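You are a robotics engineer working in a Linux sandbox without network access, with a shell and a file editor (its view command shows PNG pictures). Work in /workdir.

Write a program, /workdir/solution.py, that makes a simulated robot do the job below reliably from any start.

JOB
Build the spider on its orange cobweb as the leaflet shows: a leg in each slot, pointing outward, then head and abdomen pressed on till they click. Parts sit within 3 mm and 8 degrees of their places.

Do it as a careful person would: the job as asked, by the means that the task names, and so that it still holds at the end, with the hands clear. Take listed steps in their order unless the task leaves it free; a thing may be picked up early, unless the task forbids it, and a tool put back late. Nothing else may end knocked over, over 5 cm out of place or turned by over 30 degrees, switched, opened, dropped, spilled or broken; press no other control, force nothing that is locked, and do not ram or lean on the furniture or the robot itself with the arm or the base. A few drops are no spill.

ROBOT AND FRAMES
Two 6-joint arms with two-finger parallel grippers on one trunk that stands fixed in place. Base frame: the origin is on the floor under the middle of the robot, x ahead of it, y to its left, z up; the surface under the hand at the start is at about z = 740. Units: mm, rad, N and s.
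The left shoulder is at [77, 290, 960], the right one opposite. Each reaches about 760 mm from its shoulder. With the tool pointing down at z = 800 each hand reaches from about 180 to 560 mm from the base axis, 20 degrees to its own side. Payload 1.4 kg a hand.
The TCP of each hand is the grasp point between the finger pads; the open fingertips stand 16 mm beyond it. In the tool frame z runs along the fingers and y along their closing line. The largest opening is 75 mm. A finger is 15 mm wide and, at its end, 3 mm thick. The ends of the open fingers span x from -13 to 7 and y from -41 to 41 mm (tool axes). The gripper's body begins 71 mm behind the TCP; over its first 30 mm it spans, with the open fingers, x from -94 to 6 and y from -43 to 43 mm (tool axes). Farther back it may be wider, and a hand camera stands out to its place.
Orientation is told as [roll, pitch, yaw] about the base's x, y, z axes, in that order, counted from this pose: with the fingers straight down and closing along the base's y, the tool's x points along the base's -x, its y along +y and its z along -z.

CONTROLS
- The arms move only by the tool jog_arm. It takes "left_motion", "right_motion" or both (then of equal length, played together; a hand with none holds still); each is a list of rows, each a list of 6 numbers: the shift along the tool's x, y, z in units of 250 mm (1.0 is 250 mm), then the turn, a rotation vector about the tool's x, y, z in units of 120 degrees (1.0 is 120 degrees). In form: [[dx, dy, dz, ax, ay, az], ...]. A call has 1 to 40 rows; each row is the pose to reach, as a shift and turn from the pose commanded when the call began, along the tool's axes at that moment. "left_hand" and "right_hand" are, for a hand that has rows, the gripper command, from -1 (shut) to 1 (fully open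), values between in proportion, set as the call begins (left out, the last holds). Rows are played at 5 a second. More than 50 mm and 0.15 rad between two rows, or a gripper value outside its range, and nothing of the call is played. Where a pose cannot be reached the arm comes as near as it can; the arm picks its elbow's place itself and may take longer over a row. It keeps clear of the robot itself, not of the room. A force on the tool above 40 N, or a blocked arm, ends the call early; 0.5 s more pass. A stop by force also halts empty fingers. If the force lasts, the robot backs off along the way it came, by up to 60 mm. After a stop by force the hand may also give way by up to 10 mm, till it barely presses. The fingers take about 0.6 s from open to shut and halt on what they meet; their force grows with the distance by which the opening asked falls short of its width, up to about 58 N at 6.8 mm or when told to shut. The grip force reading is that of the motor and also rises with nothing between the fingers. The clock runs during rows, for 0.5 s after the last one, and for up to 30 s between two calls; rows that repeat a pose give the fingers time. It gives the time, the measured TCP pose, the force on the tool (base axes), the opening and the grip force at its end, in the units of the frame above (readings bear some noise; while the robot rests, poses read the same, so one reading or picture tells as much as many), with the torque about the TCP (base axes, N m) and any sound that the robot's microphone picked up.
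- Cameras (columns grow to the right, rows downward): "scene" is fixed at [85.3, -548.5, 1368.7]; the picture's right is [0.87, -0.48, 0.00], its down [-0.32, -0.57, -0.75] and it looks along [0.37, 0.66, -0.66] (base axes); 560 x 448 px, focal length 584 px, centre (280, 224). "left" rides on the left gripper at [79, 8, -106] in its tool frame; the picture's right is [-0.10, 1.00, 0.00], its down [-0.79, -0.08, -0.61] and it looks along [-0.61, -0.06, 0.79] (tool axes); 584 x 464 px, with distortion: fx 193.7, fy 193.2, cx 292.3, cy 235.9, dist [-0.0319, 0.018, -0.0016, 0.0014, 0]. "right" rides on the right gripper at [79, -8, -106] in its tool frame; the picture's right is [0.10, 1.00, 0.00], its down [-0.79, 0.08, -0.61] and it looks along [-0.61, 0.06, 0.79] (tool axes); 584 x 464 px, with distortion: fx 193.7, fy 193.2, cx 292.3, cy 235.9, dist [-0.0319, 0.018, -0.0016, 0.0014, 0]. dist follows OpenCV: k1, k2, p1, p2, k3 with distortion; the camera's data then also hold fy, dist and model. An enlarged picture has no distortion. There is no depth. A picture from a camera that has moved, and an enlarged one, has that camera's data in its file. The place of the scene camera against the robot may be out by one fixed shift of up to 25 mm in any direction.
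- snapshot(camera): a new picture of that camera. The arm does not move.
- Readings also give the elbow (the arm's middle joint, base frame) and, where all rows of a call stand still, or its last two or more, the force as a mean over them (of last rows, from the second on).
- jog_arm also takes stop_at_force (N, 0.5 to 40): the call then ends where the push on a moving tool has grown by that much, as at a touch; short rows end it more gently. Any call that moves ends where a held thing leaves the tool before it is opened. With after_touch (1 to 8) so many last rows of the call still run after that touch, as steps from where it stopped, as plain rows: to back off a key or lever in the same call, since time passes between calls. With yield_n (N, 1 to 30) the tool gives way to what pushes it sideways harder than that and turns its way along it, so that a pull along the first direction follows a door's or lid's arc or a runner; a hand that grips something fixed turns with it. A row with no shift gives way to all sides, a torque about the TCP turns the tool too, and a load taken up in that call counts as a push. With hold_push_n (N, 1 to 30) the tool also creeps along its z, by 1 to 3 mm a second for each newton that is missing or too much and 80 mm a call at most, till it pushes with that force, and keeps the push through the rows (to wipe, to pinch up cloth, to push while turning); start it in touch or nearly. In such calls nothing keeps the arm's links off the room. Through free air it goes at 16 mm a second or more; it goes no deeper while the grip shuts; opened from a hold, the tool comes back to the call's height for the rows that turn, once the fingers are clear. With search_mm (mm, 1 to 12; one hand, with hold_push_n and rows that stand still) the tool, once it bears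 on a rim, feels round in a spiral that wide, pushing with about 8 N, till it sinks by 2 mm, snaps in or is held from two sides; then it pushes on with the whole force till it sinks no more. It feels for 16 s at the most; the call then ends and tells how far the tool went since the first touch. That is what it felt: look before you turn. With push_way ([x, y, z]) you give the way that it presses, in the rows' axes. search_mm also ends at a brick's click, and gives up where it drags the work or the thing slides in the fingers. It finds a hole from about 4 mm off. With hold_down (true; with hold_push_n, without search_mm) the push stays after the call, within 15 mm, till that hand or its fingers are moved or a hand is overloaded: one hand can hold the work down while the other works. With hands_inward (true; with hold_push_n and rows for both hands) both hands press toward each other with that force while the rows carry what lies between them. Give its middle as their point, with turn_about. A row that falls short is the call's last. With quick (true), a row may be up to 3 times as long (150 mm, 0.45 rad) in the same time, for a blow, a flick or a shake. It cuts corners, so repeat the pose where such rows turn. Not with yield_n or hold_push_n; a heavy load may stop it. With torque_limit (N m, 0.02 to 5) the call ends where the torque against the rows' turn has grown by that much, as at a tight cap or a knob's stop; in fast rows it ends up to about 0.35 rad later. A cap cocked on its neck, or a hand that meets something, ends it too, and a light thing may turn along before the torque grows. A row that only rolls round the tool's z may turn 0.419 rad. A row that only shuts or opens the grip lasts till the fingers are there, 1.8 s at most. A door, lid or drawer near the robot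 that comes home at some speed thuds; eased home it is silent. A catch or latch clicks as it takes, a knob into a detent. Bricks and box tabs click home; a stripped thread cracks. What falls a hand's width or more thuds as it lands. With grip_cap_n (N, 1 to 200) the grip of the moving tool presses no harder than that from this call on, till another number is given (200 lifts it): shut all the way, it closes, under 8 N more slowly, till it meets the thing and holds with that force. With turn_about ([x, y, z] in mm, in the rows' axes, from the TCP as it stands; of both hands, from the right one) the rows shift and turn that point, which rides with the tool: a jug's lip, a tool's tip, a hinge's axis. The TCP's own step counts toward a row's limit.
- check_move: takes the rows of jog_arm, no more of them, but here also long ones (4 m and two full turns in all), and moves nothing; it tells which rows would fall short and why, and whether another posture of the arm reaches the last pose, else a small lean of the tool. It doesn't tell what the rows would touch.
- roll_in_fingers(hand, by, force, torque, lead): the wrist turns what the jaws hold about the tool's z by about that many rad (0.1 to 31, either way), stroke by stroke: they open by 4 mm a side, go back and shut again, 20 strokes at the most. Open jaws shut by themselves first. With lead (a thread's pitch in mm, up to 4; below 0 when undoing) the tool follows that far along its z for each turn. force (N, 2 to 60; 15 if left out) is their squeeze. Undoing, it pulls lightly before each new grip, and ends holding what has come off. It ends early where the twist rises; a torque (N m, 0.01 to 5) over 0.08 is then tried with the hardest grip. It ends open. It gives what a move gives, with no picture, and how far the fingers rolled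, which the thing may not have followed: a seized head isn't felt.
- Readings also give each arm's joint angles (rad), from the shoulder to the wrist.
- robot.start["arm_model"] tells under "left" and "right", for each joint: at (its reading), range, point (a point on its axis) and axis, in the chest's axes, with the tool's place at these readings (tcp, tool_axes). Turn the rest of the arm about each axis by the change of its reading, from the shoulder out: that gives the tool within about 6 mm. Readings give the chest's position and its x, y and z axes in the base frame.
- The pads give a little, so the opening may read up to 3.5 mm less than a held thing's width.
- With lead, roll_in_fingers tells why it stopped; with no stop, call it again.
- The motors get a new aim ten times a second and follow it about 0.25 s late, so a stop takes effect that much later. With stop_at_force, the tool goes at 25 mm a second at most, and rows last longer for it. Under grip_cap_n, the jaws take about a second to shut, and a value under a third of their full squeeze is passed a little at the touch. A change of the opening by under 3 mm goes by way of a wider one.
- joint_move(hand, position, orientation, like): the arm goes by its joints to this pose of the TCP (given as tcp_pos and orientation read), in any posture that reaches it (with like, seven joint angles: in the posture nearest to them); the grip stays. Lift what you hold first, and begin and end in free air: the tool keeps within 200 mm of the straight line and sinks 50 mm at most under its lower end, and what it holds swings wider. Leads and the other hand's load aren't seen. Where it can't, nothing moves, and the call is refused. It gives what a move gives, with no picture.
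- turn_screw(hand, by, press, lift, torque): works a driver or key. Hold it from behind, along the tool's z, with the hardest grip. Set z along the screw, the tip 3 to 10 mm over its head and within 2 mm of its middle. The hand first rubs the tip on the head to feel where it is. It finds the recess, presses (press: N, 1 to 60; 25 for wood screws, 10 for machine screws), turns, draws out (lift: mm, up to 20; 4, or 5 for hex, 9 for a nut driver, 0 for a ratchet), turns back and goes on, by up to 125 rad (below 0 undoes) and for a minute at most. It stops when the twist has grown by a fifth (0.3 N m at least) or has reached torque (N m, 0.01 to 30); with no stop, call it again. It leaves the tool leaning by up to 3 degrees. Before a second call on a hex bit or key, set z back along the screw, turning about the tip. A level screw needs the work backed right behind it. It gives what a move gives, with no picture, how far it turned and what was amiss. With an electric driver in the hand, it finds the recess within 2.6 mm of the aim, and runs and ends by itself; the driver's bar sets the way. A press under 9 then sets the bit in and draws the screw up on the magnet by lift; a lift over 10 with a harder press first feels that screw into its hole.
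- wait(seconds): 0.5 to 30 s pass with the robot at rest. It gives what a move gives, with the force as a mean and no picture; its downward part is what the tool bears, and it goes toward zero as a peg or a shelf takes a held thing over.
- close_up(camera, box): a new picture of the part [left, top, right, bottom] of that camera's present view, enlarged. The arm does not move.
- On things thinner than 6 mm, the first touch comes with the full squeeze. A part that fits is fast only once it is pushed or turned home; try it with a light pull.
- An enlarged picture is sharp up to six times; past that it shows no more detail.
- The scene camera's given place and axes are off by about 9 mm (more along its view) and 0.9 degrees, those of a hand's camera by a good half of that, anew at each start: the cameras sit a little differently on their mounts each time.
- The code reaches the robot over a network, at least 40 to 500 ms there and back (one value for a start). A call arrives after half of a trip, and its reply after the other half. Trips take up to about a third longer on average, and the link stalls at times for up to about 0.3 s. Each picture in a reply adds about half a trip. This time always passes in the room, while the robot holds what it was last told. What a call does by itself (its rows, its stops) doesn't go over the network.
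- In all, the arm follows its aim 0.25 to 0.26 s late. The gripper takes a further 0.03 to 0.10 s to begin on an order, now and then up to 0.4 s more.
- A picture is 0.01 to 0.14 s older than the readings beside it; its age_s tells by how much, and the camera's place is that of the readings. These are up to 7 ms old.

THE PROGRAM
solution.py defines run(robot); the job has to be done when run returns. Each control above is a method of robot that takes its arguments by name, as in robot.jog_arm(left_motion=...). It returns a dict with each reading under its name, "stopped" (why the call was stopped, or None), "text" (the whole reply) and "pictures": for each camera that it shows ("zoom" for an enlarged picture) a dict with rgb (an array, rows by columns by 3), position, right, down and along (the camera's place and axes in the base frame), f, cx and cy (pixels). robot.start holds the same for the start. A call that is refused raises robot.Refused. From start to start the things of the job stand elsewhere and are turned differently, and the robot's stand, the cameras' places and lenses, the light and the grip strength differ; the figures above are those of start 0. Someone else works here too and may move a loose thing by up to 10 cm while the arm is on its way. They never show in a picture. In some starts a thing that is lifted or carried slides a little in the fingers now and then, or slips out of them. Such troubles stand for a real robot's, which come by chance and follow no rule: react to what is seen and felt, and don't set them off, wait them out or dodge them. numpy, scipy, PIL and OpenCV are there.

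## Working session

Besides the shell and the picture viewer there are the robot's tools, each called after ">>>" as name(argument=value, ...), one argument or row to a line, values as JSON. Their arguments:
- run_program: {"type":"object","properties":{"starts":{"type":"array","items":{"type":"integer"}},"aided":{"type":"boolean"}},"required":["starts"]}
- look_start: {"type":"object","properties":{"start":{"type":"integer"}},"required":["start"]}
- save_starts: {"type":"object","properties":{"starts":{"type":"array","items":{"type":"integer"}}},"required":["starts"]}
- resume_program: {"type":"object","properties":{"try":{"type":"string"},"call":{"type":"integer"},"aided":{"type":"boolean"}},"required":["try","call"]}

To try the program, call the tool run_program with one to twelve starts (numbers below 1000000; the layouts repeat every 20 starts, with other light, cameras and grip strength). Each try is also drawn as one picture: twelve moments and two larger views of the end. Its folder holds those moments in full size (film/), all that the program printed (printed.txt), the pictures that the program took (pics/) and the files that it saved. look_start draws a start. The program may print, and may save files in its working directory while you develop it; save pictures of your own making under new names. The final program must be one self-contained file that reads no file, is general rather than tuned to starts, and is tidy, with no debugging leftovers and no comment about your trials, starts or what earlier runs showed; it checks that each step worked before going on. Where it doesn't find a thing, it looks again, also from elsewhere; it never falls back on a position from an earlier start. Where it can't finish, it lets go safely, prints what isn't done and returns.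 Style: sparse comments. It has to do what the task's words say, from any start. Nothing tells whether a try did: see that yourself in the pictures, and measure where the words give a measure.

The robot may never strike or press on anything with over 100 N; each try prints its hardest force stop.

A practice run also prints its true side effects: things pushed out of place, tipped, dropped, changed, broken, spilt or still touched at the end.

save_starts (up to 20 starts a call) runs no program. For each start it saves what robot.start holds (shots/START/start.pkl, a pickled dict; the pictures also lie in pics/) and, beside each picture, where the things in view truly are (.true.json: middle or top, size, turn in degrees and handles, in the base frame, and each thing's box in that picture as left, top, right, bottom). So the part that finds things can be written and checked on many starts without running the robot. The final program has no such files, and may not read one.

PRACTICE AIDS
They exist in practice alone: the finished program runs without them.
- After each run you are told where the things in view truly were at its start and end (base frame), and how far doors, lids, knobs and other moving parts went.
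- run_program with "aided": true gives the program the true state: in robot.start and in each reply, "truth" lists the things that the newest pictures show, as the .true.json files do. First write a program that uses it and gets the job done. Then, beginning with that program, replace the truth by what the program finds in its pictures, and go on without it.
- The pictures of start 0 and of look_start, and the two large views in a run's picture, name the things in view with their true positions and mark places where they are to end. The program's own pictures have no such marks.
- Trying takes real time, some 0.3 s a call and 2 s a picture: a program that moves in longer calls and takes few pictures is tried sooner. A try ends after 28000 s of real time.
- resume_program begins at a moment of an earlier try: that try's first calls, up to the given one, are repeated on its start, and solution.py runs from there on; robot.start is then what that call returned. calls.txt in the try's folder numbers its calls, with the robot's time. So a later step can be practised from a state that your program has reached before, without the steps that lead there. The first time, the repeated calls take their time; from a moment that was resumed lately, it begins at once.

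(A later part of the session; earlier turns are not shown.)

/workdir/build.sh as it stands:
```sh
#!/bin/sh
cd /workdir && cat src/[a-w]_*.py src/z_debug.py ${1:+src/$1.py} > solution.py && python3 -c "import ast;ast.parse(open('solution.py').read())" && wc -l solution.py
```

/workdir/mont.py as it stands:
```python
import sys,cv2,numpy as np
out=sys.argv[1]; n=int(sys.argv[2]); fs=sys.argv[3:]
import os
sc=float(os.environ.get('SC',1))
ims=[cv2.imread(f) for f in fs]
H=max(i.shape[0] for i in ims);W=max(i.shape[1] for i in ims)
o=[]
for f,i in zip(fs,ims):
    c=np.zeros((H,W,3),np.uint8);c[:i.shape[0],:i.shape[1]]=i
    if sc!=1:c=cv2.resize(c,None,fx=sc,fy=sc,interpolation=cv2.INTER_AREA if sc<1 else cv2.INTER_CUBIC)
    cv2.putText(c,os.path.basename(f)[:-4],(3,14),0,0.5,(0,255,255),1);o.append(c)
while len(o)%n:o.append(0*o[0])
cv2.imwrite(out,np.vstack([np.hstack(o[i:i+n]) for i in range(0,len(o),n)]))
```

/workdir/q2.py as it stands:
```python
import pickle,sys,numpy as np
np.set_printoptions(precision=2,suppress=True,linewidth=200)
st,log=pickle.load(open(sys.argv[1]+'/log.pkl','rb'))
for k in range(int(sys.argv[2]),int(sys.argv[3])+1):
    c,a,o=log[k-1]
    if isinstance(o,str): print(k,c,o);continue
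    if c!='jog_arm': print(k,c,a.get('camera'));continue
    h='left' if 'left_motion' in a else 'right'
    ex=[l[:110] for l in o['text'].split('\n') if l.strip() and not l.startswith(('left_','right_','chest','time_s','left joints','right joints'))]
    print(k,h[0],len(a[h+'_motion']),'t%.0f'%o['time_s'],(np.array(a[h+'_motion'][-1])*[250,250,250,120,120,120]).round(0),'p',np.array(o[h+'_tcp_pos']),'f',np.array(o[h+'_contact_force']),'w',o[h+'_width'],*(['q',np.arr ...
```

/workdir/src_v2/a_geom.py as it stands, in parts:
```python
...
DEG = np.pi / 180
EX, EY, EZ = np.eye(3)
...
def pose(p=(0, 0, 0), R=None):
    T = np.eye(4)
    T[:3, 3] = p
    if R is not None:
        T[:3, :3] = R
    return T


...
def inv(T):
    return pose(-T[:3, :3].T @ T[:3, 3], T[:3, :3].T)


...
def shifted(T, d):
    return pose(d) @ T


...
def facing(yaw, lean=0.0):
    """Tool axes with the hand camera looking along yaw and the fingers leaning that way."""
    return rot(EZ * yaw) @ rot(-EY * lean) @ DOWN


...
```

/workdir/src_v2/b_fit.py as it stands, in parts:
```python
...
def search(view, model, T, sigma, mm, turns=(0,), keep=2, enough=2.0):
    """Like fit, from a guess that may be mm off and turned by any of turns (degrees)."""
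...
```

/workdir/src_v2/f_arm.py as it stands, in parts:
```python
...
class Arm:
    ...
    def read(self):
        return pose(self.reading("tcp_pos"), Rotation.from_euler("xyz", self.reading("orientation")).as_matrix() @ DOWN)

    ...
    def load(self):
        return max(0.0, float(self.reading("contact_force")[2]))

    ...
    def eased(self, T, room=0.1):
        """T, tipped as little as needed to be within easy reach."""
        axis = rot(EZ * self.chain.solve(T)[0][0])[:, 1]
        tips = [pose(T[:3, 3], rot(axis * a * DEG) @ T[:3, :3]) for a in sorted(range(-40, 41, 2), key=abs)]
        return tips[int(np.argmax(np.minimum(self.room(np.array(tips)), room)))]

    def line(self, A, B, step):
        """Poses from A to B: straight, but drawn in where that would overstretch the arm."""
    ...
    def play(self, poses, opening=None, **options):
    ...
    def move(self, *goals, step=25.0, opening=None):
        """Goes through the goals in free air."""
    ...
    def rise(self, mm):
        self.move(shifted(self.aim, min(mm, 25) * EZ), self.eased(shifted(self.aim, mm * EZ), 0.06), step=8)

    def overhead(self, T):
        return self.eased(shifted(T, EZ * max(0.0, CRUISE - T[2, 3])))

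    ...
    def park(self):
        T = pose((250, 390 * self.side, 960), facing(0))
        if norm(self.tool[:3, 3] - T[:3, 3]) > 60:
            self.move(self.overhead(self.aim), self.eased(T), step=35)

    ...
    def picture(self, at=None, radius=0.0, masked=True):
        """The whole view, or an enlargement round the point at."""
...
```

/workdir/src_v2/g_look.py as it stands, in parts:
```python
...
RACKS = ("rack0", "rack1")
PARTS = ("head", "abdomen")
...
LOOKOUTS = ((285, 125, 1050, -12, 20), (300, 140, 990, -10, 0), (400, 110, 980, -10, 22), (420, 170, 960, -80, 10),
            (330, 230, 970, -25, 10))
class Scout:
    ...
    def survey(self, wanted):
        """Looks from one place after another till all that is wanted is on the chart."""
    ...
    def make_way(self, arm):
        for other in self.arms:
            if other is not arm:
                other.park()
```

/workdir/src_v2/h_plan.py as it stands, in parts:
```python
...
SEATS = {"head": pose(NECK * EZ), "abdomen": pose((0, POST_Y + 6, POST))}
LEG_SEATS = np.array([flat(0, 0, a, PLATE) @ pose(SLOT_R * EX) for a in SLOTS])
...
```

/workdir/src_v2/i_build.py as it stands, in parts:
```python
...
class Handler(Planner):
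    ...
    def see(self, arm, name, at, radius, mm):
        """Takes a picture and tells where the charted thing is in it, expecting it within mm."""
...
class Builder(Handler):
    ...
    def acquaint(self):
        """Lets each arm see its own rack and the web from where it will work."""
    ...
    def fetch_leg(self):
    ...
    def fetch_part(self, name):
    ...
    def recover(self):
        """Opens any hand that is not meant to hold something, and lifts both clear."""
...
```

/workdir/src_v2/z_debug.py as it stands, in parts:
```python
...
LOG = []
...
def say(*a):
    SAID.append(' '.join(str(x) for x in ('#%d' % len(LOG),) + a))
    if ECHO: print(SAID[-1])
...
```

```bash
cd /workdir; python3 q2.py runs/018_start34 203 227 | cut -c1-330; python3 - <<'E'
import pickle
st,log=pickle.load(open('runs/018_start34/log.pkl','rb'))
for k in (218,219,220,221,222): print(k, log[k-1][2].get('heard'), '|', [l for l in log[k-1][2]['text'].split('\n') if not l.startswith(('left_','right_','chest','time'))])
E
grep -h -A6 "PART head" runs/01[5-8]*/said.txt | grep -E "held" | cut -c1-100; grep -h "PRESS" runs/01[5-8]*/said.txt | awk '{print $3,$NF}' | sort | uniq -c; SC=0.8 python3 mont.py pics/a.png 3 $(python3 replay.py pic runs/018_start34 204 208 210 212 214 226)
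```

```text
203 l 7 t400 [12.  1. 69.  0. -0.  0.] p [363.6 139.2 813.8] f [0.  0.3 0.9] w 62.6
204 close_up left
205 l 7 t403 [ 4. -4. 52.  0. -0.  2.] p [361.  133.7 762.1] f [-0.7  0.2  2.5] w 62.6
206 l 4 t404 [ 0. -0.  0. -0. -0.  0.] p [360.3 132.5 761.3] f [-2.8  2.   1.3] w 45.5
207 l 9 t407 [ -9.  -0. -49.  -0.   0.  -0.] p [359.8 134.1 808.9] f [-0.5 -0.3 -1.5] w 45.5
208 close_up left
209 l 22 t412 [-124.   75.  -49.  -16.   -1.  -87.] p [438.8  23.2 884.2] f [-6.1  5.2 -1. ] w 45.5
210 close_up left
211 l 7 t415 [ 7.  1. 47. -0. -0. -0.] p [439.6  22.8 837.6] f [0.9 0.3 1.8] w 45.5
212 close_up left
213 l 5 t417 [ 4.  1. 22. -0. -0. -0.] p [439.9  22.4 815.4] f [-0.9  0.9  1.2] w 45.5
214 close_up left
215 l 2 t418 [ 1.  0.  3. -0. -0. -0.] p [440.1  22.2 812.2] f [-0.4  0.7  1.2] w 45.5
216 l 2 t419 [ 0.  0.  1. -0. -0. -0.] p [438.9  23.7 808.8] f [ 3.4 -1.5 -0.2] w 45.5
217 l 2 t420 [-0.  0. -0.  0. -0. -0.] p [439.6  24.1 809. ] f [-2.8  1.5 -1.1] w 45.5
218 l 8 t422 [-0. -0.  0.  0. -0. -0.] p [440.6  23.3 801.9] f [-4.5  1.8  6. ] w 45.5
219 l 6 t424 [ 0.  0. -0.  0. -0.  0.] p [440.5  23.1 800.7] f [-1.4  0.6 11.9] w 45.5
220 l 6 t426 [ 0.  0.  0. -0.  0. -0.] p [440.8  23.6 799.6] f [-0.3  0.  19.1] w 45.5
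221 l 6 t428 [-0.  0. -0.  0. -0. -0.] p [440.8  23.4 798.1] f [-0.7  1.5 24.4] w 45.5
222 l 6 t430 [ 0. -0.  0.  0. -0.  0.] p [439.   24.2 795.3] f [-3.4  2.2 28.9] w 45.5
223 l 12 t433 [ -18.   -2. -100.    0.   -0.   -0.] p [439.8  25.  873.9] f [ 1.3 -0.7 -4.8] w 45.5 heard: snap
224 r 2 t434 [-0.  0. -0.  0. -0. -0.] p [ 254.3 -390.9  961.4] f [-0.4 -0.4  0.1] w 14.2
225 l 3 t435 [-2. -1. -8.  0. -0. -0.] p [440.4  23.6 883.5] f [-5.8  4.3 -5.7] w 45.5
226 close_up left
227 l 2 t437 [-0. -0.  0.  0. -0.  0.] p [440.6  23.4 883.9] f [-1.5  1.5 -5.9] w 45.5
218 None | ["left joints allow a turn about the tool's z of: [2.793, -1.396]"]
219 None | ["left joints allow a turn about the tool's z of: [2.793, -1.396]"]
220 None | ["left joints allow a turn about the tool's z of: [2.793, -1.396]"]
221 None | ["left joints allow a turn about the tool's z of: [2.793, -1.396]"]
222 None | ["left joints allow a turn about the tool's z of: [2.793, -1.396]"]
#233 held [ 2.4  -1.03 -0.76 -1.09 -0.6  -0.67] 45.6
#192 held [ 2.77 -0.21 -1.91 -0.66 -1.03  0.62] 45.5
#215 held [ 0.87  0.06 -0.85 -1.16  0.26 -0.51] 45.4
#241 held [-1.15  0.02 -1.48  0.04  0.44 -0.25] 45.6
#207 held [ -1.57  -0.22  -4.88  -0.34   0.45 -10.19] 45.4
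#222 held [ 1.32  0.28 -1.14 -0.4   0.07  0.16] 45.4
#238 held [ 1.45  0.15 -2.17  0.65 -0.71  0.69] 45.6
#250 held [ 2.14  0.07 -0.24  0.31 -0.24 -0.07] 45.5
#217 held [ 0.89  0.23 -0.15  0.56  0.15 -0.01] 45.5
#220 held [-1.88  0.05 -1.19 -0.31  1.25 -1.79] 45.7
#225 held [ 2.81  0.7  -0.92 -0.38 -0.69 -0.57] 45.7
#233 held [-0.17  0.25 -0.81 -0.76 -1.5   2.39] 45.6
#208 held [ 0.3  -0.11 -1.54 -0.74 -1.23  0.57] 45.6
#304 held [ 1.81 -0.33 -0.34 -0.36  0.55 -1.29] 45.6
#212 held [ 0.1  -0.32 -1.55 -0.05 -0.58  0.26] 45.8
#226 held [ 0.57  0.11 -1.22 -0.29 -0.3   0.12] 45.8
#193 held [ 0.85  0.27 -0.05  0.66 -0.1   0.33] 45.4
#209 held [-0.19 -0.08 -2.07  0.11 -0.61  0.23] 45.7
#212 held [ 0.08 -0.1  -2.34 -0.1  -0.17 -0.07] 45.4
#204 held [ 1.29  0.09  0.01  0.45 -0.03 -0.57] 45.4
#208 held [ 3.2  -0.45 -3.91 -0.01  0.53  1.96] 45.5
     19 12 False
     17 12 True
      1 18 False
     35 18 True
      1 24 False
     35 24 True
      1 30 False
     35 30 True
```

View /workdir/pics/a.png

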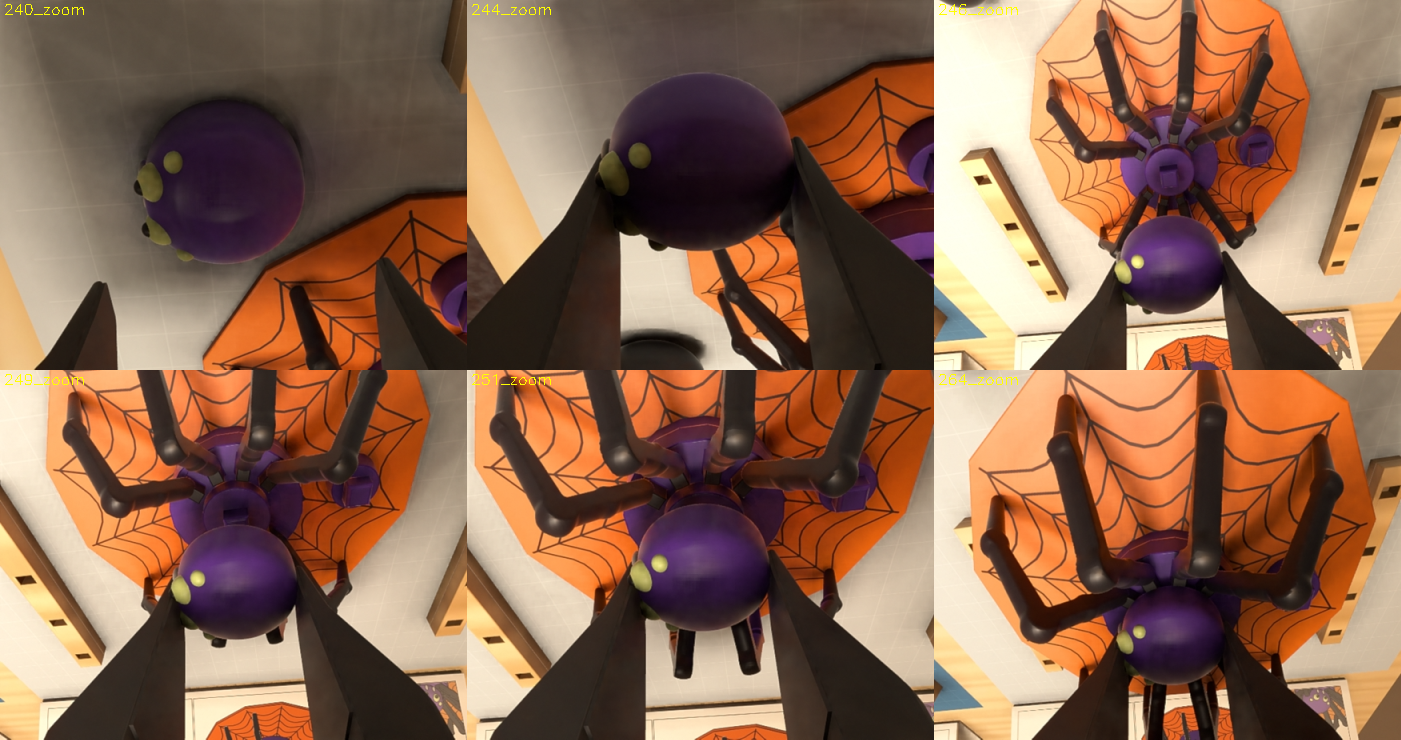

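```bash
cd /workdir; python3 - <<'E'
import glob,re,numpy as np
np.set_printoptions(precision=1,suppress=True,linewidth=200)
for d in sorted(glob.glob('runs/01[68]_*')):
    L=open(d+'/said.txt').read().split('\n');out=[];mode=None;first=False
    for l in L:
        w=l.split()
        if len(w)<2: continue
        if w[1]=='LEG': mode='leg';first=True
        if w[1] in('PART','CARRY'): mode='part'
        if w[1]=='in' and mode=='leg' and first:
            v=np.array(re.search(r'\[(.*)\]',l).group(1).split(),float);out.append('%s:%.1f,%.1f'%(w[3],v[0],v[1]));first=False
    print(d[5:],' '.join(out))
for d in sorted(glob.glob('runs/01[68]_*')):
    L=open(d+'/said.txt').read().split('\n');out=[];mode=None
    for l in L:
        w=l.split()
        if len(w)<2: continue
        if w[1]=='PART': mode=w[2];out.append('|'+mode[0])
        if w[1] in('LEG','CARRY'): mode=None
        if mode and w[1] in('DOWN','PRESS','held'):
            v=np.array(re.search(r'\[(.*?)\]',l).group(1).split(),float)
            s=('h%.1f,%.1f'%(v[0],v[2]) if w[1]=='held' else '%.1f%s'%(v[2],'*' if w[-1]=='True' else ''))
            if not(out[-1].endswith('*')): out.append(s)
    print(d[5:],' '.join(out))
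E
```

```text
016_start21 1.00:0.6,0.3 0.97:0.4,0.1 0.90:0.6,-0.1 1.00:0.5,0.3 0.68:0.4,-0.3 0.73:0.5,-0.2 0.88:0.6,0.1 1.00:0.8,0.4
016_start22 1.00:0.3,0.1 1.00:0.6,0.0 0.76:0.1,0.0 1.00:0.5,0.0 0.68:0.7,0.1 0.70:0.3,-0.2 1.00:0.5,0.1 1.00:0.7,0.0
016_start24 1.00:0.3,0.2 1.00:0.2,0.3 0.97:-0.0,-0.1 1.00:0.4,-0.1 1.00:0.6,-0.1 1.00:0.3,-0.0 1.00:0.4,0.4 1.00:0.7,0.3
016_start25 0.47:-0.3,0.1 1.00:0.6,-0.2 1.00:0.8,-0.0 1.00:0.5,-0.2 1.00:0.5,-0.1 1.00:0.2,-0.2 0.97:-0.2,-0.0 0.97:0.8,0.1
016_start27 1.00:0.2,0.1 1.00:0.7,-0.0 1.00:0.7,0.0 0.98:0.1,0.1 1.00:0.5,0.1 1.00:0.6,-0.1 1.00:0.4,0.1 1.00:0.6,0.1
016_start28 0.97:0.2,0.3 0.85:0.6,0.4 0.73:0.5,0.2 0.89:-0.3,-0.1 0.76:0.7,-0.0 0.73:0.3,-0.2 0.88:0.3,0.7 1.00:0.5,-0.4
016_start29 1.00:0.4,0.2 0.97:0.3,0.1 0.85:0.2,-0.2 0.95:0.5,-0.2 1.00:0.4,-0.3 0.90:0.7,-0.1 0.98:-0.3,0.2 1.00:0.3,0.3
016_start30 0.93:0.5,0.6 0.45:1.2,0.5 1.00:0.8,-0.2 0.92:0.5,-0.1 0.91:0.5,0.3 1.00:0.3,-0.2 0.90:0.5,0.6
016_start31 1.00:0.2,0.3 1.00:0.5,0.1 0.97:0.3,-0.2 1.00:0.5,-0.1 1.00:0.3,-0.1 0.85:0.4,0.1 0.97:0.2,0.4 1.00:0.5,-0.0
016_start33 1.00:0.5,-0.1 1.00:0.3,0.1 0.97:0.3,-0.2 1.00:0.3,-0.1 0.79:0.2,0.1 1.00:0.3,-0.2 0.97:-0.2,0.3 1.00:0.8,0.2
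016_start34 1.00:0.3,-0.2 0.32:-0.0,0.3
016_start35 1.00:0.4,0.3 0.85:0.3,0.1 0.90:0.7,-0.3 1.00:0.6,-0.1 0.72:0.4,-0.2 0.80:0.3,-0.4 0.73:0.3,0.4 0.97:0.8,0.3
018_start16 0.91:0.8,0.1 0.87:0.3,-0.0 0.77:-0.2,0.1 0.90:-0.1,-0.0 0.91:-0.1,-0.0 0.84:-0.4,0.0 0.87:-0.1,0.1 0.84:-0.0,0.0
018_start18 0.83:-0.2,-0.1 0.85:0.4,0.1 0.67:1.4,-0.0 0.85:0.6,0.1 0.67:-0.2,0.1 0.63:0.1,0.1 0.66:0.8,0.1 0.85:0.0,0.1
018_start19 0.90:-0.1,0.1 0.88:-0.1,0.0 0.84:0.8,-0.1 0.88:0.1,0.0 0.90:0.3,0.0 0.76:0.1,0.1 0.92:0.2,0.1 0.83:-0.0,-0.0
018_start21 0.90:0.3,0.0 0.88:0.2,-0.1 0.74:-0.2,0.1 0.88:0.0,0.2 0.65:0.2,0.1 0.73:0.1,0.2 0.79:0.9,-0.0 0.73:0.7,-0.1
018_start25 0.85:-0.1,0.1 0.96:0.5,0.0 0.91:0.1,0.1 0.88:0.3,-0.0 0.91:0.6,-0.0 0.94:-0.6,-0.0 0.96:0.1,0.1 0.97:1.8,0.1
018_start34 0.94:0.1,-0.2 0.85:-0.4,-0.0 0.79:-0.3,0.4 0.79:-0.5,0.0 0.73:0.6,-0.3 0.82:-0.0,-0.3 0.83:0.4,-0.1 0.94:0.2,-0.1
016_start21 |h h-1.6,-4.9 8.9 7.8 7.9 7.8 7.8 8.0 7.8 7.7 8.1 8.4 7.8 7.7 7.5 7.1 7.4 7.6 7.6 7.8 8.6 7.6 7.3 7.5 8.2 7.9 7.4 7.6 7.8 8.4 7.7 7.6 7.8 7.5 7.5 7.8 7.6 7.2 8.6 7.6 7.5 7.7 7.8 7.4 7.9 7.8 7.6
016_start22 |h h1.3,-1.1 6.9 5.6 2.7 -1.7* |a h0.0,0.4 0.4 -2.8*
016_start24 |h h1.4,-2.2 5.3 0.9 -2.7* |a h-0.2,1.7 -1.1*
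016_start25 |h h2.1,-0.2 5.9 2.8 -1.0* |a h0.0,-0.9 19.4 19.1 18.9 18.6 18.5 18.3 18.2 18.2 18.0 17.8 16.8 16.7 17.2 16.3 16.9 17.6 18.6 17.5 18.9 18.0 18.0 17.8 17.6 17.4 16.9 16.7 18.8 19.4 18.1 17.9 17.1 16.2 16.4 15.3 17.7 17.0 19.7 19.5 19.0 18.8 18.7 18.6 18.5 18.4 18.2
016_start27 |h h0.9,-0.1 5.6 0.9 -2.5* |a h0.1,2.0 -0.0*
016_start28 |h h-1.9,-1.2 5.6 0.9 -2.7* |a h0.2,-1.2 0.7 -2.3*
016_start29 |h h2.8,-0.9 6.7 5.7 2.3 -2.2* |a h-0.0,0.1 -0.9*
016_start30 
016_start31 |h h-0.2,-0.8 4.8 1.8 -2.9* |a h-0.1,0.9 -0.6*
016_start33 |h h0.3,-1.5 4.9 0.6 -3.3* |a h0.1,-0.2 -0.9*
016_start34 
016_start35 |h h1.8,-0.3 6.3 6.1 2.0 -2.1* |a h-0.3,0.5 -1.2*
018_start16 |h |h h0.6,-1.2 6.1 3.0 -1.2* |a |a h-0.1,1.6 -1.2*
018_start18 |h h0.8,-0.1 6.4 5.1 2.7 -1.9* |a h0.0,0.7 -1.2*
018_start19 |h |h h-0.2,-2.1 5.4 1.9 -3.0* |a h0.0,1.9 -1.1*
018_start21 |h h0.1,-2.3 6.5 5.5 1.9 -2.5* |a h-0.3,0.9 8.0 8.0 7.2 -1.4*
018_start25 |h h1.3,0.0 5.7 2.8 -1.1* |a h-0.0,0.1 0.7 -2.2*
018_start34 |h h3.2,-3.9 4.0 2.7 1.6 0.1 -2.7
```

```bash
cd /workdir; for r in 016_start30 016_start34; do echo $r; awk '/LEG/{n++} n==2' runs/$r/said.txt | head -14 | cut -c1-140; done; cat s1.py | head -40
```

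```text
016_start30
#65 LEG right 63.0 1 0.79 20
#68 rack1 0.68 226 [ 0.87 -0.52 -0.91  0.26 -0.17  0.1 ]
#68 leg shows 31 1.0
#71 rack1 0.71 122 [ 0.89 -0.6  -1.28  0.14 -0.1   0.14]
#71 held [ 1.13 -0.07 -1.56 -0.17 -0.08 -0.11] 7.3
#74 web 0.57 300 [ 0.54 -1.44  0.85 -0.62 -0.23 -0.35]
#74 in hand 0.45 19 [ 1.22  0.47 -2.77 -0.47  2.78 -0.87] 7.3
#76 web 0.56 245 [-0.06  0.01 -0.58 -0.   -0.12 -0.12]
#76 in hand 0.34 13 [-2.03  0.86  1.04 -0.48 -1.12 -0.26] 7.3
#78 web 0.60 179 [-0.08 -0.41  0.04  0.09 -0.27  0.01]
#78 in hand 0.41 14 [-2.81 -0.73 -0.36  0.4  -3.22  0.1 ] 7.3
#79 aimed (0, 0) [-0.32  0.34 15.6   0.14 -0.04 -0.19]
#80 DOWN [-0.83 -0.24  0.07 -0.24  0.18 -0.16] [-1.7 -0.9  6.2] False
#84 web 0.52 190 [ 0.81  0.51 -0.04 -0.64 -0.71  0.28]
016_start34
#69 LEG left 21.0 1 0.80 20
#73 rack0 0.82 238 [ 2.06  2.65 -4.52  0.8  -0.97  0.  ]
#73 leg shows 31 1.0
#76 rack0 0.76 197 [-1.2   0.92 -1.31  0.2  -0.58 -0.34]
#76 held [-0.39 -0.3  -0.5  -0.3  -0.17 -0.31] 7.2
#80 web 0.73 407 [ 0.79 -3.98  3.15 -0.78  0.09 -0.15]
#80 in hand 0.32 12 [-0.    0.26 -0.09 -0.07 -1.74 -0.03] 7.2
#82 web 0.61 286 [ 0.02  0.13  0.6  -0.49  0.25  0.19]
#82 in hand 0.56 23 [ 1.08 -0.11  2.36  0.13 -4.53  0.97] 7.2
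#84 web 0.62 196 [-1.3  -1.28  0.91 -0.38  0.4  -0.08]
#84 in hand 0.97 32 [ 0.24  0.4   3.23  0.59 -1.03 -0.1 ] 7.2
#85 aimed (0, 0) [ 0.55 -0.29 14.63  0.07 -0.19  0.09]
#86 DOWN [-1.46 -1.5   7.02 -0.37  0.6   0.15] [-0.5 -0.4  7.5] False
#88 web 0.64 195 [ 1.27  0.36  0.33 -0.31  0.27  0.32]
from dev import *
import pickle,glob,sys
exec(lib('a','b','c','d','e','f','g','h'))
def mkview(e,masked=True):
    v=View(load(e['file']),e['gain'])
    class A: width=e['width'];mount=e['mount']
    if masked: v.mask=Arm.own_shape(A,v)
    return v
def crop(v,items,T,at,mm,label,size=300):
    im=draw(v,items,3);c=(v.project(apply(T,at))*3);h=int(v.f[0]/T[2,3]*3*mm)
    im=cv2.resize(cv2.getRectSubPix(im,(2*h,2*h),(float(c[0]),float(c[1]))),(size,size),interpolation=cv2.INTER_AREA)
    im=np.uint8(255*(im/255)**0.7);cv2.putText(im,label,(3,16),0,0.5,(0,255,255),1);return im
def holds(name,pat='runs/016_*'):
    for d in sorted(glob.glob(pat)):
        H={}
        for e in pickle.load(open(d+'/dump.pkl','rb')):
            if e['kind']=='hand' and (e['name']==name): H.setdefault(e['hold'],[]).append(e)
        for h in H.values(): yield d[-2:],h
def tab_model(eye):
    g=merged(box_edges(*TAB,eye,'any','any',0.7))[0]
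    return [in_sight(g,eye,leg_depth,1.0)]
def pivot(p,mm,deg):
    A=np.eye(6);A[:3,3:]=np.cross(np.eye(3),p)
    return A@np.diag(spread(mm,deg)**2)@A.T
if __name__=='__main__':
    ims=[];res=[]
    for d,h in holds('leg'):
        T0=inv(h[0]['mount'])@h[0]['T0'];row=[]
        for e in h[:4]:
            v=mkview(e);r=search(v,tab_model,T0,pivot((6,0,33),(0.7,0.4,1.2),(0.4,1.2,0.4)),2.5)
            dd=apply(inv(T0)@r.T,(0,0,8.5))-[0,0,8.5];row.append((r.share,*dd,untwist(inv(T0)@r.T)[4]/DEG))
            if e is h[1]: ims.append((r.share,crop(v,[(tab_model,r.T)],r.T,(0,0,20),16,'%s %d %.2f'%(d,e['k'],r.share))))
        res.append(row[:3]);a=np.array(row)
        if np.ptp(a[:,1:4],axis=0).max()>1.2 or a[:,0].min()<0.5: print(d,h[0]['k'],h[0]['arm'][0],*['%.2f(%.1f %.1f %.1f p%.1f)'%x for x in row])
    a=np.array([r for r in res if len(r)==3]);print(len(a),'mean',a.mean(0),'sd',a.std(0),'within',a.std(1).mean(0),sep='\n')
    ims.sort(key=lambda x:x[0]);grid([i for _,i in ims[:8]+ims[8::24]][:12],4,'pics/a.png')
```

```bash
cd /workdir; SC=0.6 python3 mont.py pics/a.png 4 $(python3 replay.py pic runs/016_start30 71 74 76 78) $(python3 replay.py pic runs/016_start34 76 80 82 84) $(python3 replay.py pic runs/016_start35 76 80 82 84); cat dev.py | head -60
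```

```text
import json,cv2,numpy as np
np.set_printoptions(precision=2,suppress=True,linewidth=160)
def load(path):
    path=path[:-4] if path.endswith('.png') else path
    P=json.load(open(path+'.json'))
    for k in('position','right','down','along','dist'):
        if k in P: P[k]=np.array(P[k],float)
    P['rgb']=cv2.imread(path+'.png')[...,::-1].copy(); return P
def KM(P): return np.array([[P['f'],0,P['cx']],[0,P.get('fy',P['f']),P['cy']],[0,0,1]])
def lib(*names):
    import glob
    src=''.join(open(f).read() for f in sorted(glob.glob('/workdir/src/[a-w]_*.py')) if not names or f.split('/')[-1][0] in names)
    return compile(src,'lib','exec')
def campose(P):
    T=np.eye(4);u,_,v=np.linalg.svd(np.array([P['right'],P['down'],P['along']]).T);T[:3,:3]=u@v;T[:3,3]=P['position'];return T
def draw(view,items,sc=2,name=None):
    im=cv2.resize(np.clip(view.rgb,0,255).astype(np.uint8),None,fx=sc,fy=sc,interpolation=cv2.INTER_CUBIC)[...,::-1].copy()
    for k,(model,T) in enumerate(items):
        col=[(0,255,0),(255,255,0),(0,255,255),(255,0,255)][k%4]
        for g in model(np.linalg.inv(T)[:3,3]):
            for p in (view.project(g[0]@T[:3,:3].T+T[:3,3])+0.5)*sc-0.5:
                if abs(p).max()<5000: cv2.circle(im,tuple(int(round(a*16)) for a in p),12,col,-1,cv2.LINE_AA,4)
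    if name: cv2.imwrite(name,im)
    return im
def grid(ims,n,name):
    H=max(i.shape[0] for i in ims);W=max(i.shape[1] for i in ims)
    o=[cv2.copyMakeBorder(i,0,H-i.shape[0],0,W-i.shape[1],0) for i in ims]
    while len(o)%n:o.append(0*o[0])
    cv2.imwrite(name,np.vstack([np.hstack(o[i:i+n]) for i in range(0,len(o),n)]))
def bundle(G,views,Ts,mk,p0,sp,reaches=(8,6,4,3,3),fix=None):
    """joint fit of shape params p and one pose per view; mk(p) gives a model with a fixed set of marks per eye"""
    p=np.array(p0,float);Ts=list(Ts);n=len(p);sp=np.broadcast_to(sp,n)
    for reach in reaches:
        rows=[];models=[mk(p+0.01*e) for e in np.eye(n)];m0=mk(p)
        for k,(v,T) in enumerate(zip(views,Ts)):
            eye=np.linalg.inv(T)[:3,3]
            X0=np.vstack([g[0] for g in m0(eye)])
            X,uv,nn,R=G['responses'](v,T,m0,reach);d,w=G['peaks'](R,reach)
            from scipy.spatial import cKDTree
            idx=cKDTree(X0).query(X)[1]
            J=np.zeros((len(X),n+6*len(Ts)))
            for j,m in enumerate(models):
                X1=np.vstack([g[0] for g in m(eye)])
                X1=X1[idx] if len(X1)==len(X0) else X1[cKDTree(X1).query(X)[1]]
                J[:,j]=((v.project(G['apply'](T,X1))-uv)*nn).sum(1)/0.01
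            J[:,n+6*k:n+6*k+6]=G['slopes'](v,T,X,nn);rows.append((J,d,w))
        J,d,w0=[np.concatenate(a) for a in zip(*rows)];x=np.zeros(J.shape[1])
        W=np.r_[1/sp**2,np.tile(1/np.array([20,20,20,.1,.1,.1])**2 if fix is None else 1/fix**2,len(Ts))];off=np.r_[p-p0,np.zeros(6*len(Ts))]
        for sc in np.geomspace(reach,0.8,8):
            w=w0/(1+((d-J@x)/sc)**2)**2
            H=J.T@(J*w[:,None])+np.diag(W);x=np.linalg.solve(H,J.T@(w*d)-W*off)
        p+=x[:n];Ts=[T@G['twist'](x[n+6*k:n+6*k+6]) for k,T in enumerate(Ts)]
        r=d-J@x;print(reach,'inl',(w0*(abs(r)<1)).sum().round(),'of',len(d),'rms',np.sqrt((w*r*r).sum()/w.sum()).round(3))
    return p,Ts,np.sqrt(np.diag(np.linalg.inv(H)))[:n]
def bundle2(G,groups,p0,sp,sig,reaches=(8,6,4,3,3),quiet=False):
    """groups: [prior,T,[(view,mk)]]; one pose per group, mk(p)->model"""
    from scipy.spatial import cKDTree
    p=np.array(p0,float);n=len(p);sp=np.broadcast_to(sp,n);m=len(groups)
    for reach in reaches:
        rows=[]
```

View /workdir/pics/a.png

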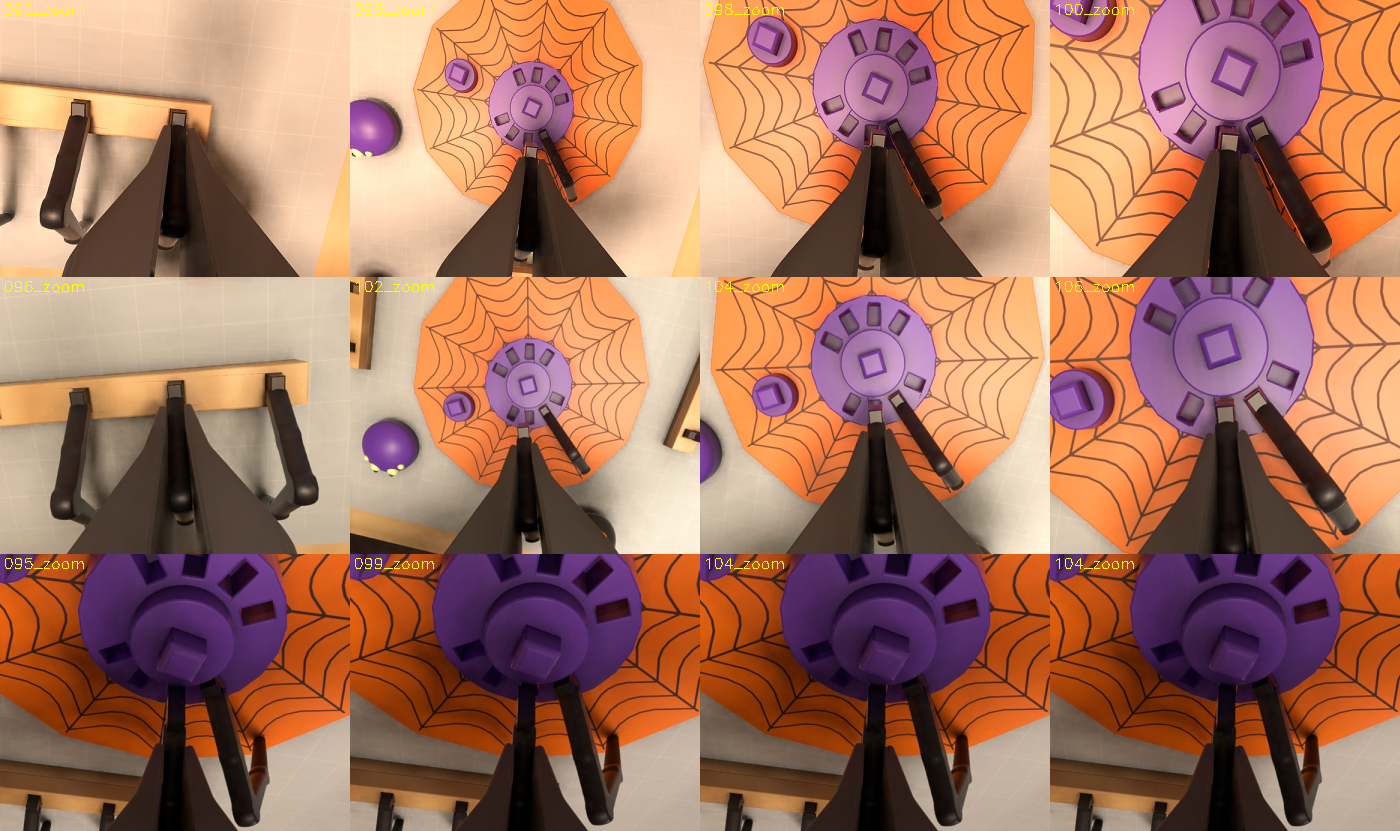

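```bash
cd /workdir; grep -n -B6 -A3 "DROPPED" runs/016_start30/said.txt | cut -c1-200; k=$(grep DROPPED runs/016_start30/said.txt | head -1 | sed 's/#\([0-9]*\).*/\1/'); python3 q2.py runs/016_start30 $((k-3)) $((k+1)) | cut -c1-400; grep -n -B4 -A2 "left the tool" runs/016_start34/said.txt | cut -c1-200;  k=$(grep "left the tool" runs/016_start34/said.txt | head -1 | sed 's/#\([0-9]*\).*/\1/'); python3 q2.py runs/016_start34 $((k-2)) $((k+1)) | cut -c1-300; ls runs/016_start30; cat shots/0/pics/*right*.true.json | head -c 900
```

```text
47-#84 LEG left -63.0 2 0.97 5
48-#88 rack0 0.87 404 [ 0.88 -5.24  0.16  0.17 -0.28  0.13]
49-#88 leg shows 31 1.0
50-#91 rack0 0.83 182 [ 0.6  -0.68 -0.78  0.37 -0.39 -0.08]
51-#91 held [ 0.89 -0.04 -1.53 -0.09 -0.23 -0.13] 6.9
52-#93 TROUBLE the left arm was stopped: stopped in row 29 (left hand): the held thing left the tool; the commanded pose is now the measured one
53:#93 DROPPED leg
54-#97 LEG left -21.0 2 0.97 5
55-#100 rack0 0.87 360 [ 0.83  3.11 -0.08  0.27 -0.1  -0.02]
56-#100 leg shows 31 1.0
90 l 4 t206 [ 0.  0.  0.  0.  0. -0.] p [568.2 116.  794.4] f [ 5.4 -0.9  2.6] w 6.9
91 close_up left
92 l 6 t208 [ -2.  -2. -26.   0.   0.  -0.] p [568.2 115.9 818.1] f [-5.7  2.5 -0.6] w 6.9
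93 l 40 t215 [ 156.   90.  -93.  -19.    6. -148.] p [475.3  26.5 885.2] f [ 1.6 -1.2  0.4] w 0.0 stopped in row 29 (left hand): the held thing left the tool; the commanded pose is now the measured one
94 l 2 t216 [-0.  0. -0.  0.  0.  0.] p [474.5  27.5 883.4] f [ 6.1 -5.   1.4] w 0.0
5-#23 web(498.4 49.1 0.0 y-89.5 t0.0) rack0(499.2 172.1 0.0 y89.6 t0.0) rack1(497.3 -110.9 0.0 y-90.4 t0.0) head(363.8 141.0 0.0 y-89.0 t0.0) abdomen(326.8 -60.8 0.0 y-98.5 t0.0)
6-#23 CARRY web left (498.4 49.1 0.0 y-89.5 t0.0) (438.4 29.1 0.0 y0.5 t0.0) 0
7-#26 web 0.98 527 [ 0.34 -0.11  0.25 -0.21 -0.34  0.04]
8-#29 web 0.97 438 [ 0.18  0.15 -0.41 -0.19 -0.27  0.01]
9:#30 TROUBLE the left arm was stopped: stopped in row 9 (left hand): the held thing left the tool; the commanded pose is now the measured one
10-#34 CARRY web left (498.4 49.1 0.0 y-89.5 t0.0) (438.4 29.1 0.0 y0.5 t0.0) 0
11-#37 web 0.87 469 [  4.81 -17.65   0.16   0.05  -0.18  -2.42]
28 l 4 t74 [ 0. -0. -0. -0.  0. -0.] p [497.5  47.5 786.3] f [ 0.1 -1.1  1.9] w 32.7
29 close_up left
30 l 17 t77 [-54. -26.  -8.   0.   0. -90.] p [479.   37.7 794.8] f [ 7.2 -5.3  1.5] w 15.6 stopped in row 9 (left hand): the held thing left the tool; the commanded pose is now the measured one
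31 l 2 t78 [-0.  0. -0.  0.  0.  0.] p [479.   38.  794.8] f [ 7.  -5.3  1. ] w 15.6
calls.txt
dump.pkl
film
film.png
log.pkl
pics
printed.txt
said.txt
solution.py
{"time_s": 0.0, "things": [{"name": "cobweb stand", "centre": [388.0, -3.0, 760.0], "size": [194.0, 194.0, 41.0], "yaw": -93.0, "tilt": 0, "foot_top_z": [740.0, 781.0], "box": [333, 123, 457, 236]}, {"name": "spider leg", "centre": [338.0, 154.0, 772.0], "size": [70.0, 8.0, 64.0], "yaw": 90.0, "tilt": 0, "foot_top_z": [740.0, 805.0], "box": [481, 174, 537, 196]}, {"name": "spider leg", "centre": [380.0, 154.0, 772.0], "size": [70.0, 8.0, 64.0], "yaw": 90.0, "tilt": 0, "foot_top_z": [740.0, 805.0], "box": [461, 199, 508, 221]}, {"name": "spider leg", "centre": [422.0, 154.0, 772.0], "size": [70.0, 8.0, 64.0], "yaw": 90.0, "tilt": 0, "foot_top_z": [740.0, 805.0], "box": [446, 220, 486, 241]}, {"name": "spider leg", "centre": [464.0, 154.0, 772.0], "size": [70.0, 8.0, 64.0], "yaw": 90.0, "tilt": 0, "foot_top_z": [740.0, 805.0], "box": [432, 237, 468, 259]}, {"name": "spider leg", "centre": 
```

View /workdir/runs/016_start30/film.png

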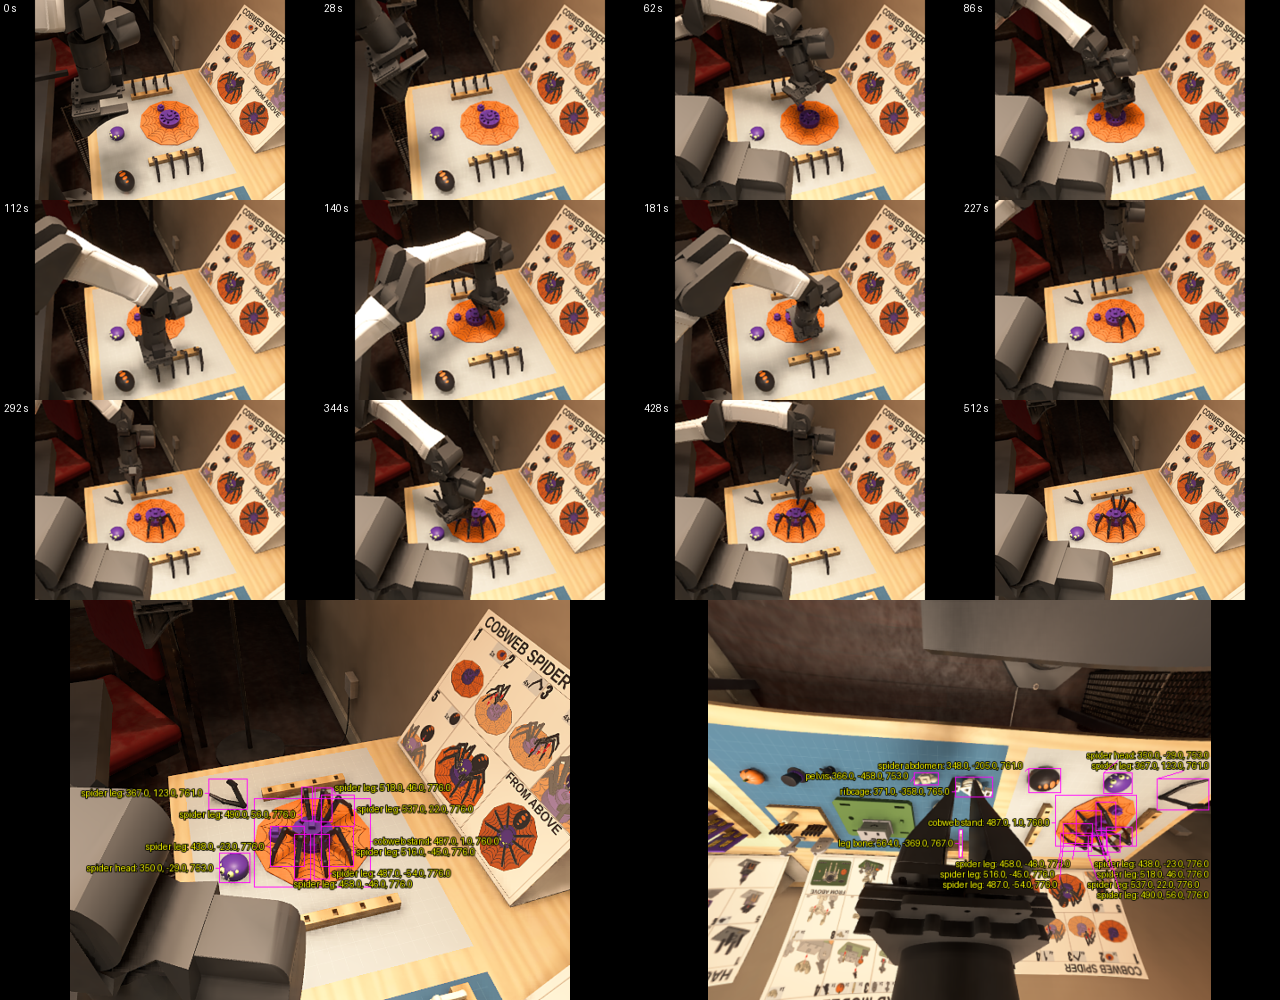

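```bash
cd /workdir; ls runs/016_start30/film; python3 - <<'E'
import cv2,glob,numpy as np
fs=sorted(glob.glob('runs/016_start30/film/*'))
im=cv2.imread('runs/016_start30/film.png')
a=cv2.resize(im[760:840,180:280],None,fx=6,fy=6,interpolation=cv2.INTER_CUBIC)
b=cv2.resize(im[755:835,1120:1220],None,fx=6,fy=6,interpolation=cv2.INTER_CUBIC)
cv2.imwrite('pics/a.png',np.hstack([a,b]))
E
cat runs/016_start30/printed.txt | head; grep -n "LEG\|TROUBLE" runs/016_start30/said.txt | tail -12
```

```text
00_0s.png
01_28s.png
02_62s.png
03_86s.png
04_112s.png
05_140s.png
06_181s.png
07_227s.png
08_292s.png
09_344s.png
10_428s.png
11_512s.png
Trying again: the left arm was stopped: stopped in row 29 (left hand): the held thing left the tool; the commanded pose is now the measured one
Trying again: no leg is left in the racks
Trying again: no leg is left in the racks
Trying again: no leg is left in the racks
Trying again: no leg is left in the racks
['1 of the legs', 'head', 'abdomen']
calls 236 pics 66 cpu 34
31:#65 LEG right 63.0 1 0.79 20
47:#84 LEG left -63.0 2 0.97 5
52:#93 TROUBLE the left arm was stopped: stopped in row 29 (left hand): the held thing left the tool; the commanded pose is now the measured one
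54:#97 LEG left -21.0 2 0.97 5
74:#125 LEG left 63.0 3 0.97 5
102:#161 LEG right -21.0 4 0.89 20
118:#184 LEG left 21.0 5 1.00 0
134:#207 LEG right 21.0 6 0.90 20
150:#227 TROUBLE no leg is left in the racks
151:#229 TROUBLE no leg is left in the racks
152:#231 TROUBLE no leg is left in the racks
153:#233 TROUBLE no leg is left in the racks
```

View /workdir/pics/a.png

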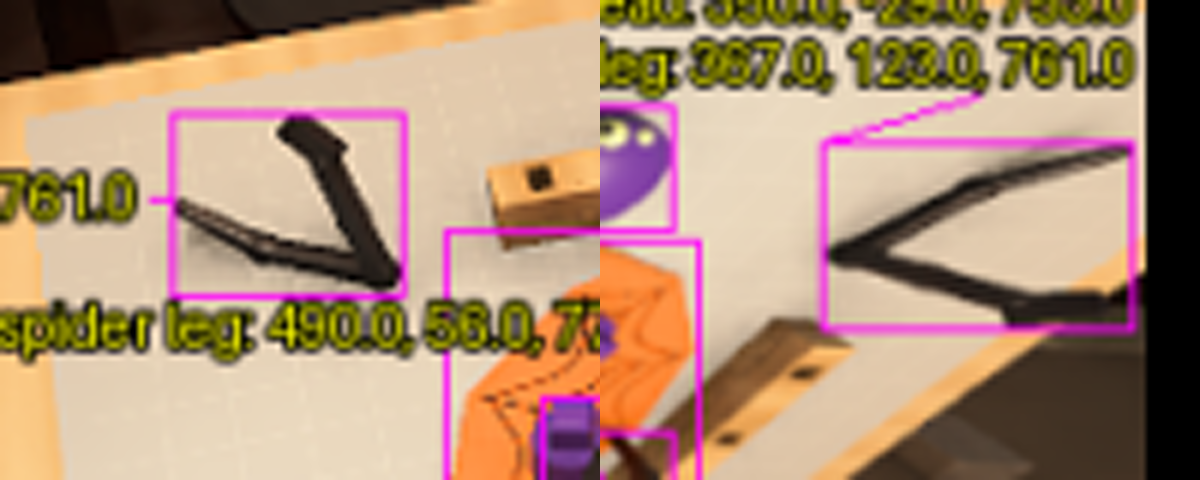

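```bash
cd /workdir; cat > src/x7.py <<'E'
def lose(j, arm, goals, rng, opening):
    path = [arm.aim]
    for T, step in goals:
        path += arm.line(path[-1], T, step)
    cut = int(rng.integers(2, len(path)))
    for k in range(1, cut, 39):
        arm.play(path[k:min(k + 39, cut)])
    where = j.hold.place
    try: arm.play((path[cut:cut + 4] + path[-1:] * 4)[:4], opening)
    except Trouble as t: say(t)
    j.hold = None
    arm.rise(40)
    return where, cut / len(path)

def look_all(j, out):
    for arm in j.arms:
        j.make_way(arm)
        for x, y, z, yaw, lean in LOOKOUTS[:2]:
            arm.move(arm.overhead(arm.aim), arm.eased(pose((x, y * arm.side, z), facing(yaw * arm.side * DEG, lean * DEG))), step=35, opening=75)
            arm.picture()
            out.append(dict(k=len(LOG), arm=arm.name, camera=arm.camera, mount=arm.mount, gain=arm.gain, width=arm.width, truth=j.link.readings.get("truth"), things=dict(j.things), filled=list(j.filled), racked={n: list(v) for n, v in j.racked.items()}))

@guarded
def run(robot):
    j = Builder(robot)
    rng = np.random.default_rng(int(robot.start["left_tcp_pos"][0] * 10))
    j.survey(("web",) + RACKS + PARTS); j.acquaint()
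    out, drops, keep = [], [], int(rng.integers(1, 6))
    try:
        while len(j.filled) < keep:
            try: j.step()
            except Trouble as t: say(t); j.recover()
        for n in range(8 - keep):
            try:
                j.fetch_leg()
                arm, W = j.hold.arm, j.things["web"] @ LEG_SEATS[j.hold.slot] @ inv(j.hold.T)
                drops.append(("leg", *lose(j, arm, [(arm.overhead(arm.aim), 25), (arm.overhead(W), 25), (arm.eased(shifted(W, 20 * EZ)), 6)], rng, 22)))
                arm.move(arm.overhead(arm.aim))
                j.see(arm, "web", j.things["web"][:3, 3], 110, 20)
            except Trouble as t: say(t); j.recover(); j.survey(["web"])
        look_all(j, out)
        for name in PARTS:
            try:
                j.survey([name])
                for _ in range(2):
                    if not j.hold: j.fetch_part(name)
                arm, W = j.hold.arm, j.things["web"] @ SEATS[name] @ inv(j.hold.T)
                drops.append((name, *lose(j, arm, [(arm.overhead(arm.aim), 25), (arm.overhead(W), 25), (arm.eased(shifted(W, 20 * EZ)), 6)], rng, 70)))
            except Trouble as t: say(t); j.recover()
        look_all(j, out)
        for a in j.arms: a.park()
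    finally:
        _pk.dump((out, drops, keep), open("drops.pkl", "wb"))
E
./build.sh x7
```

```text
1699 solution.py
```

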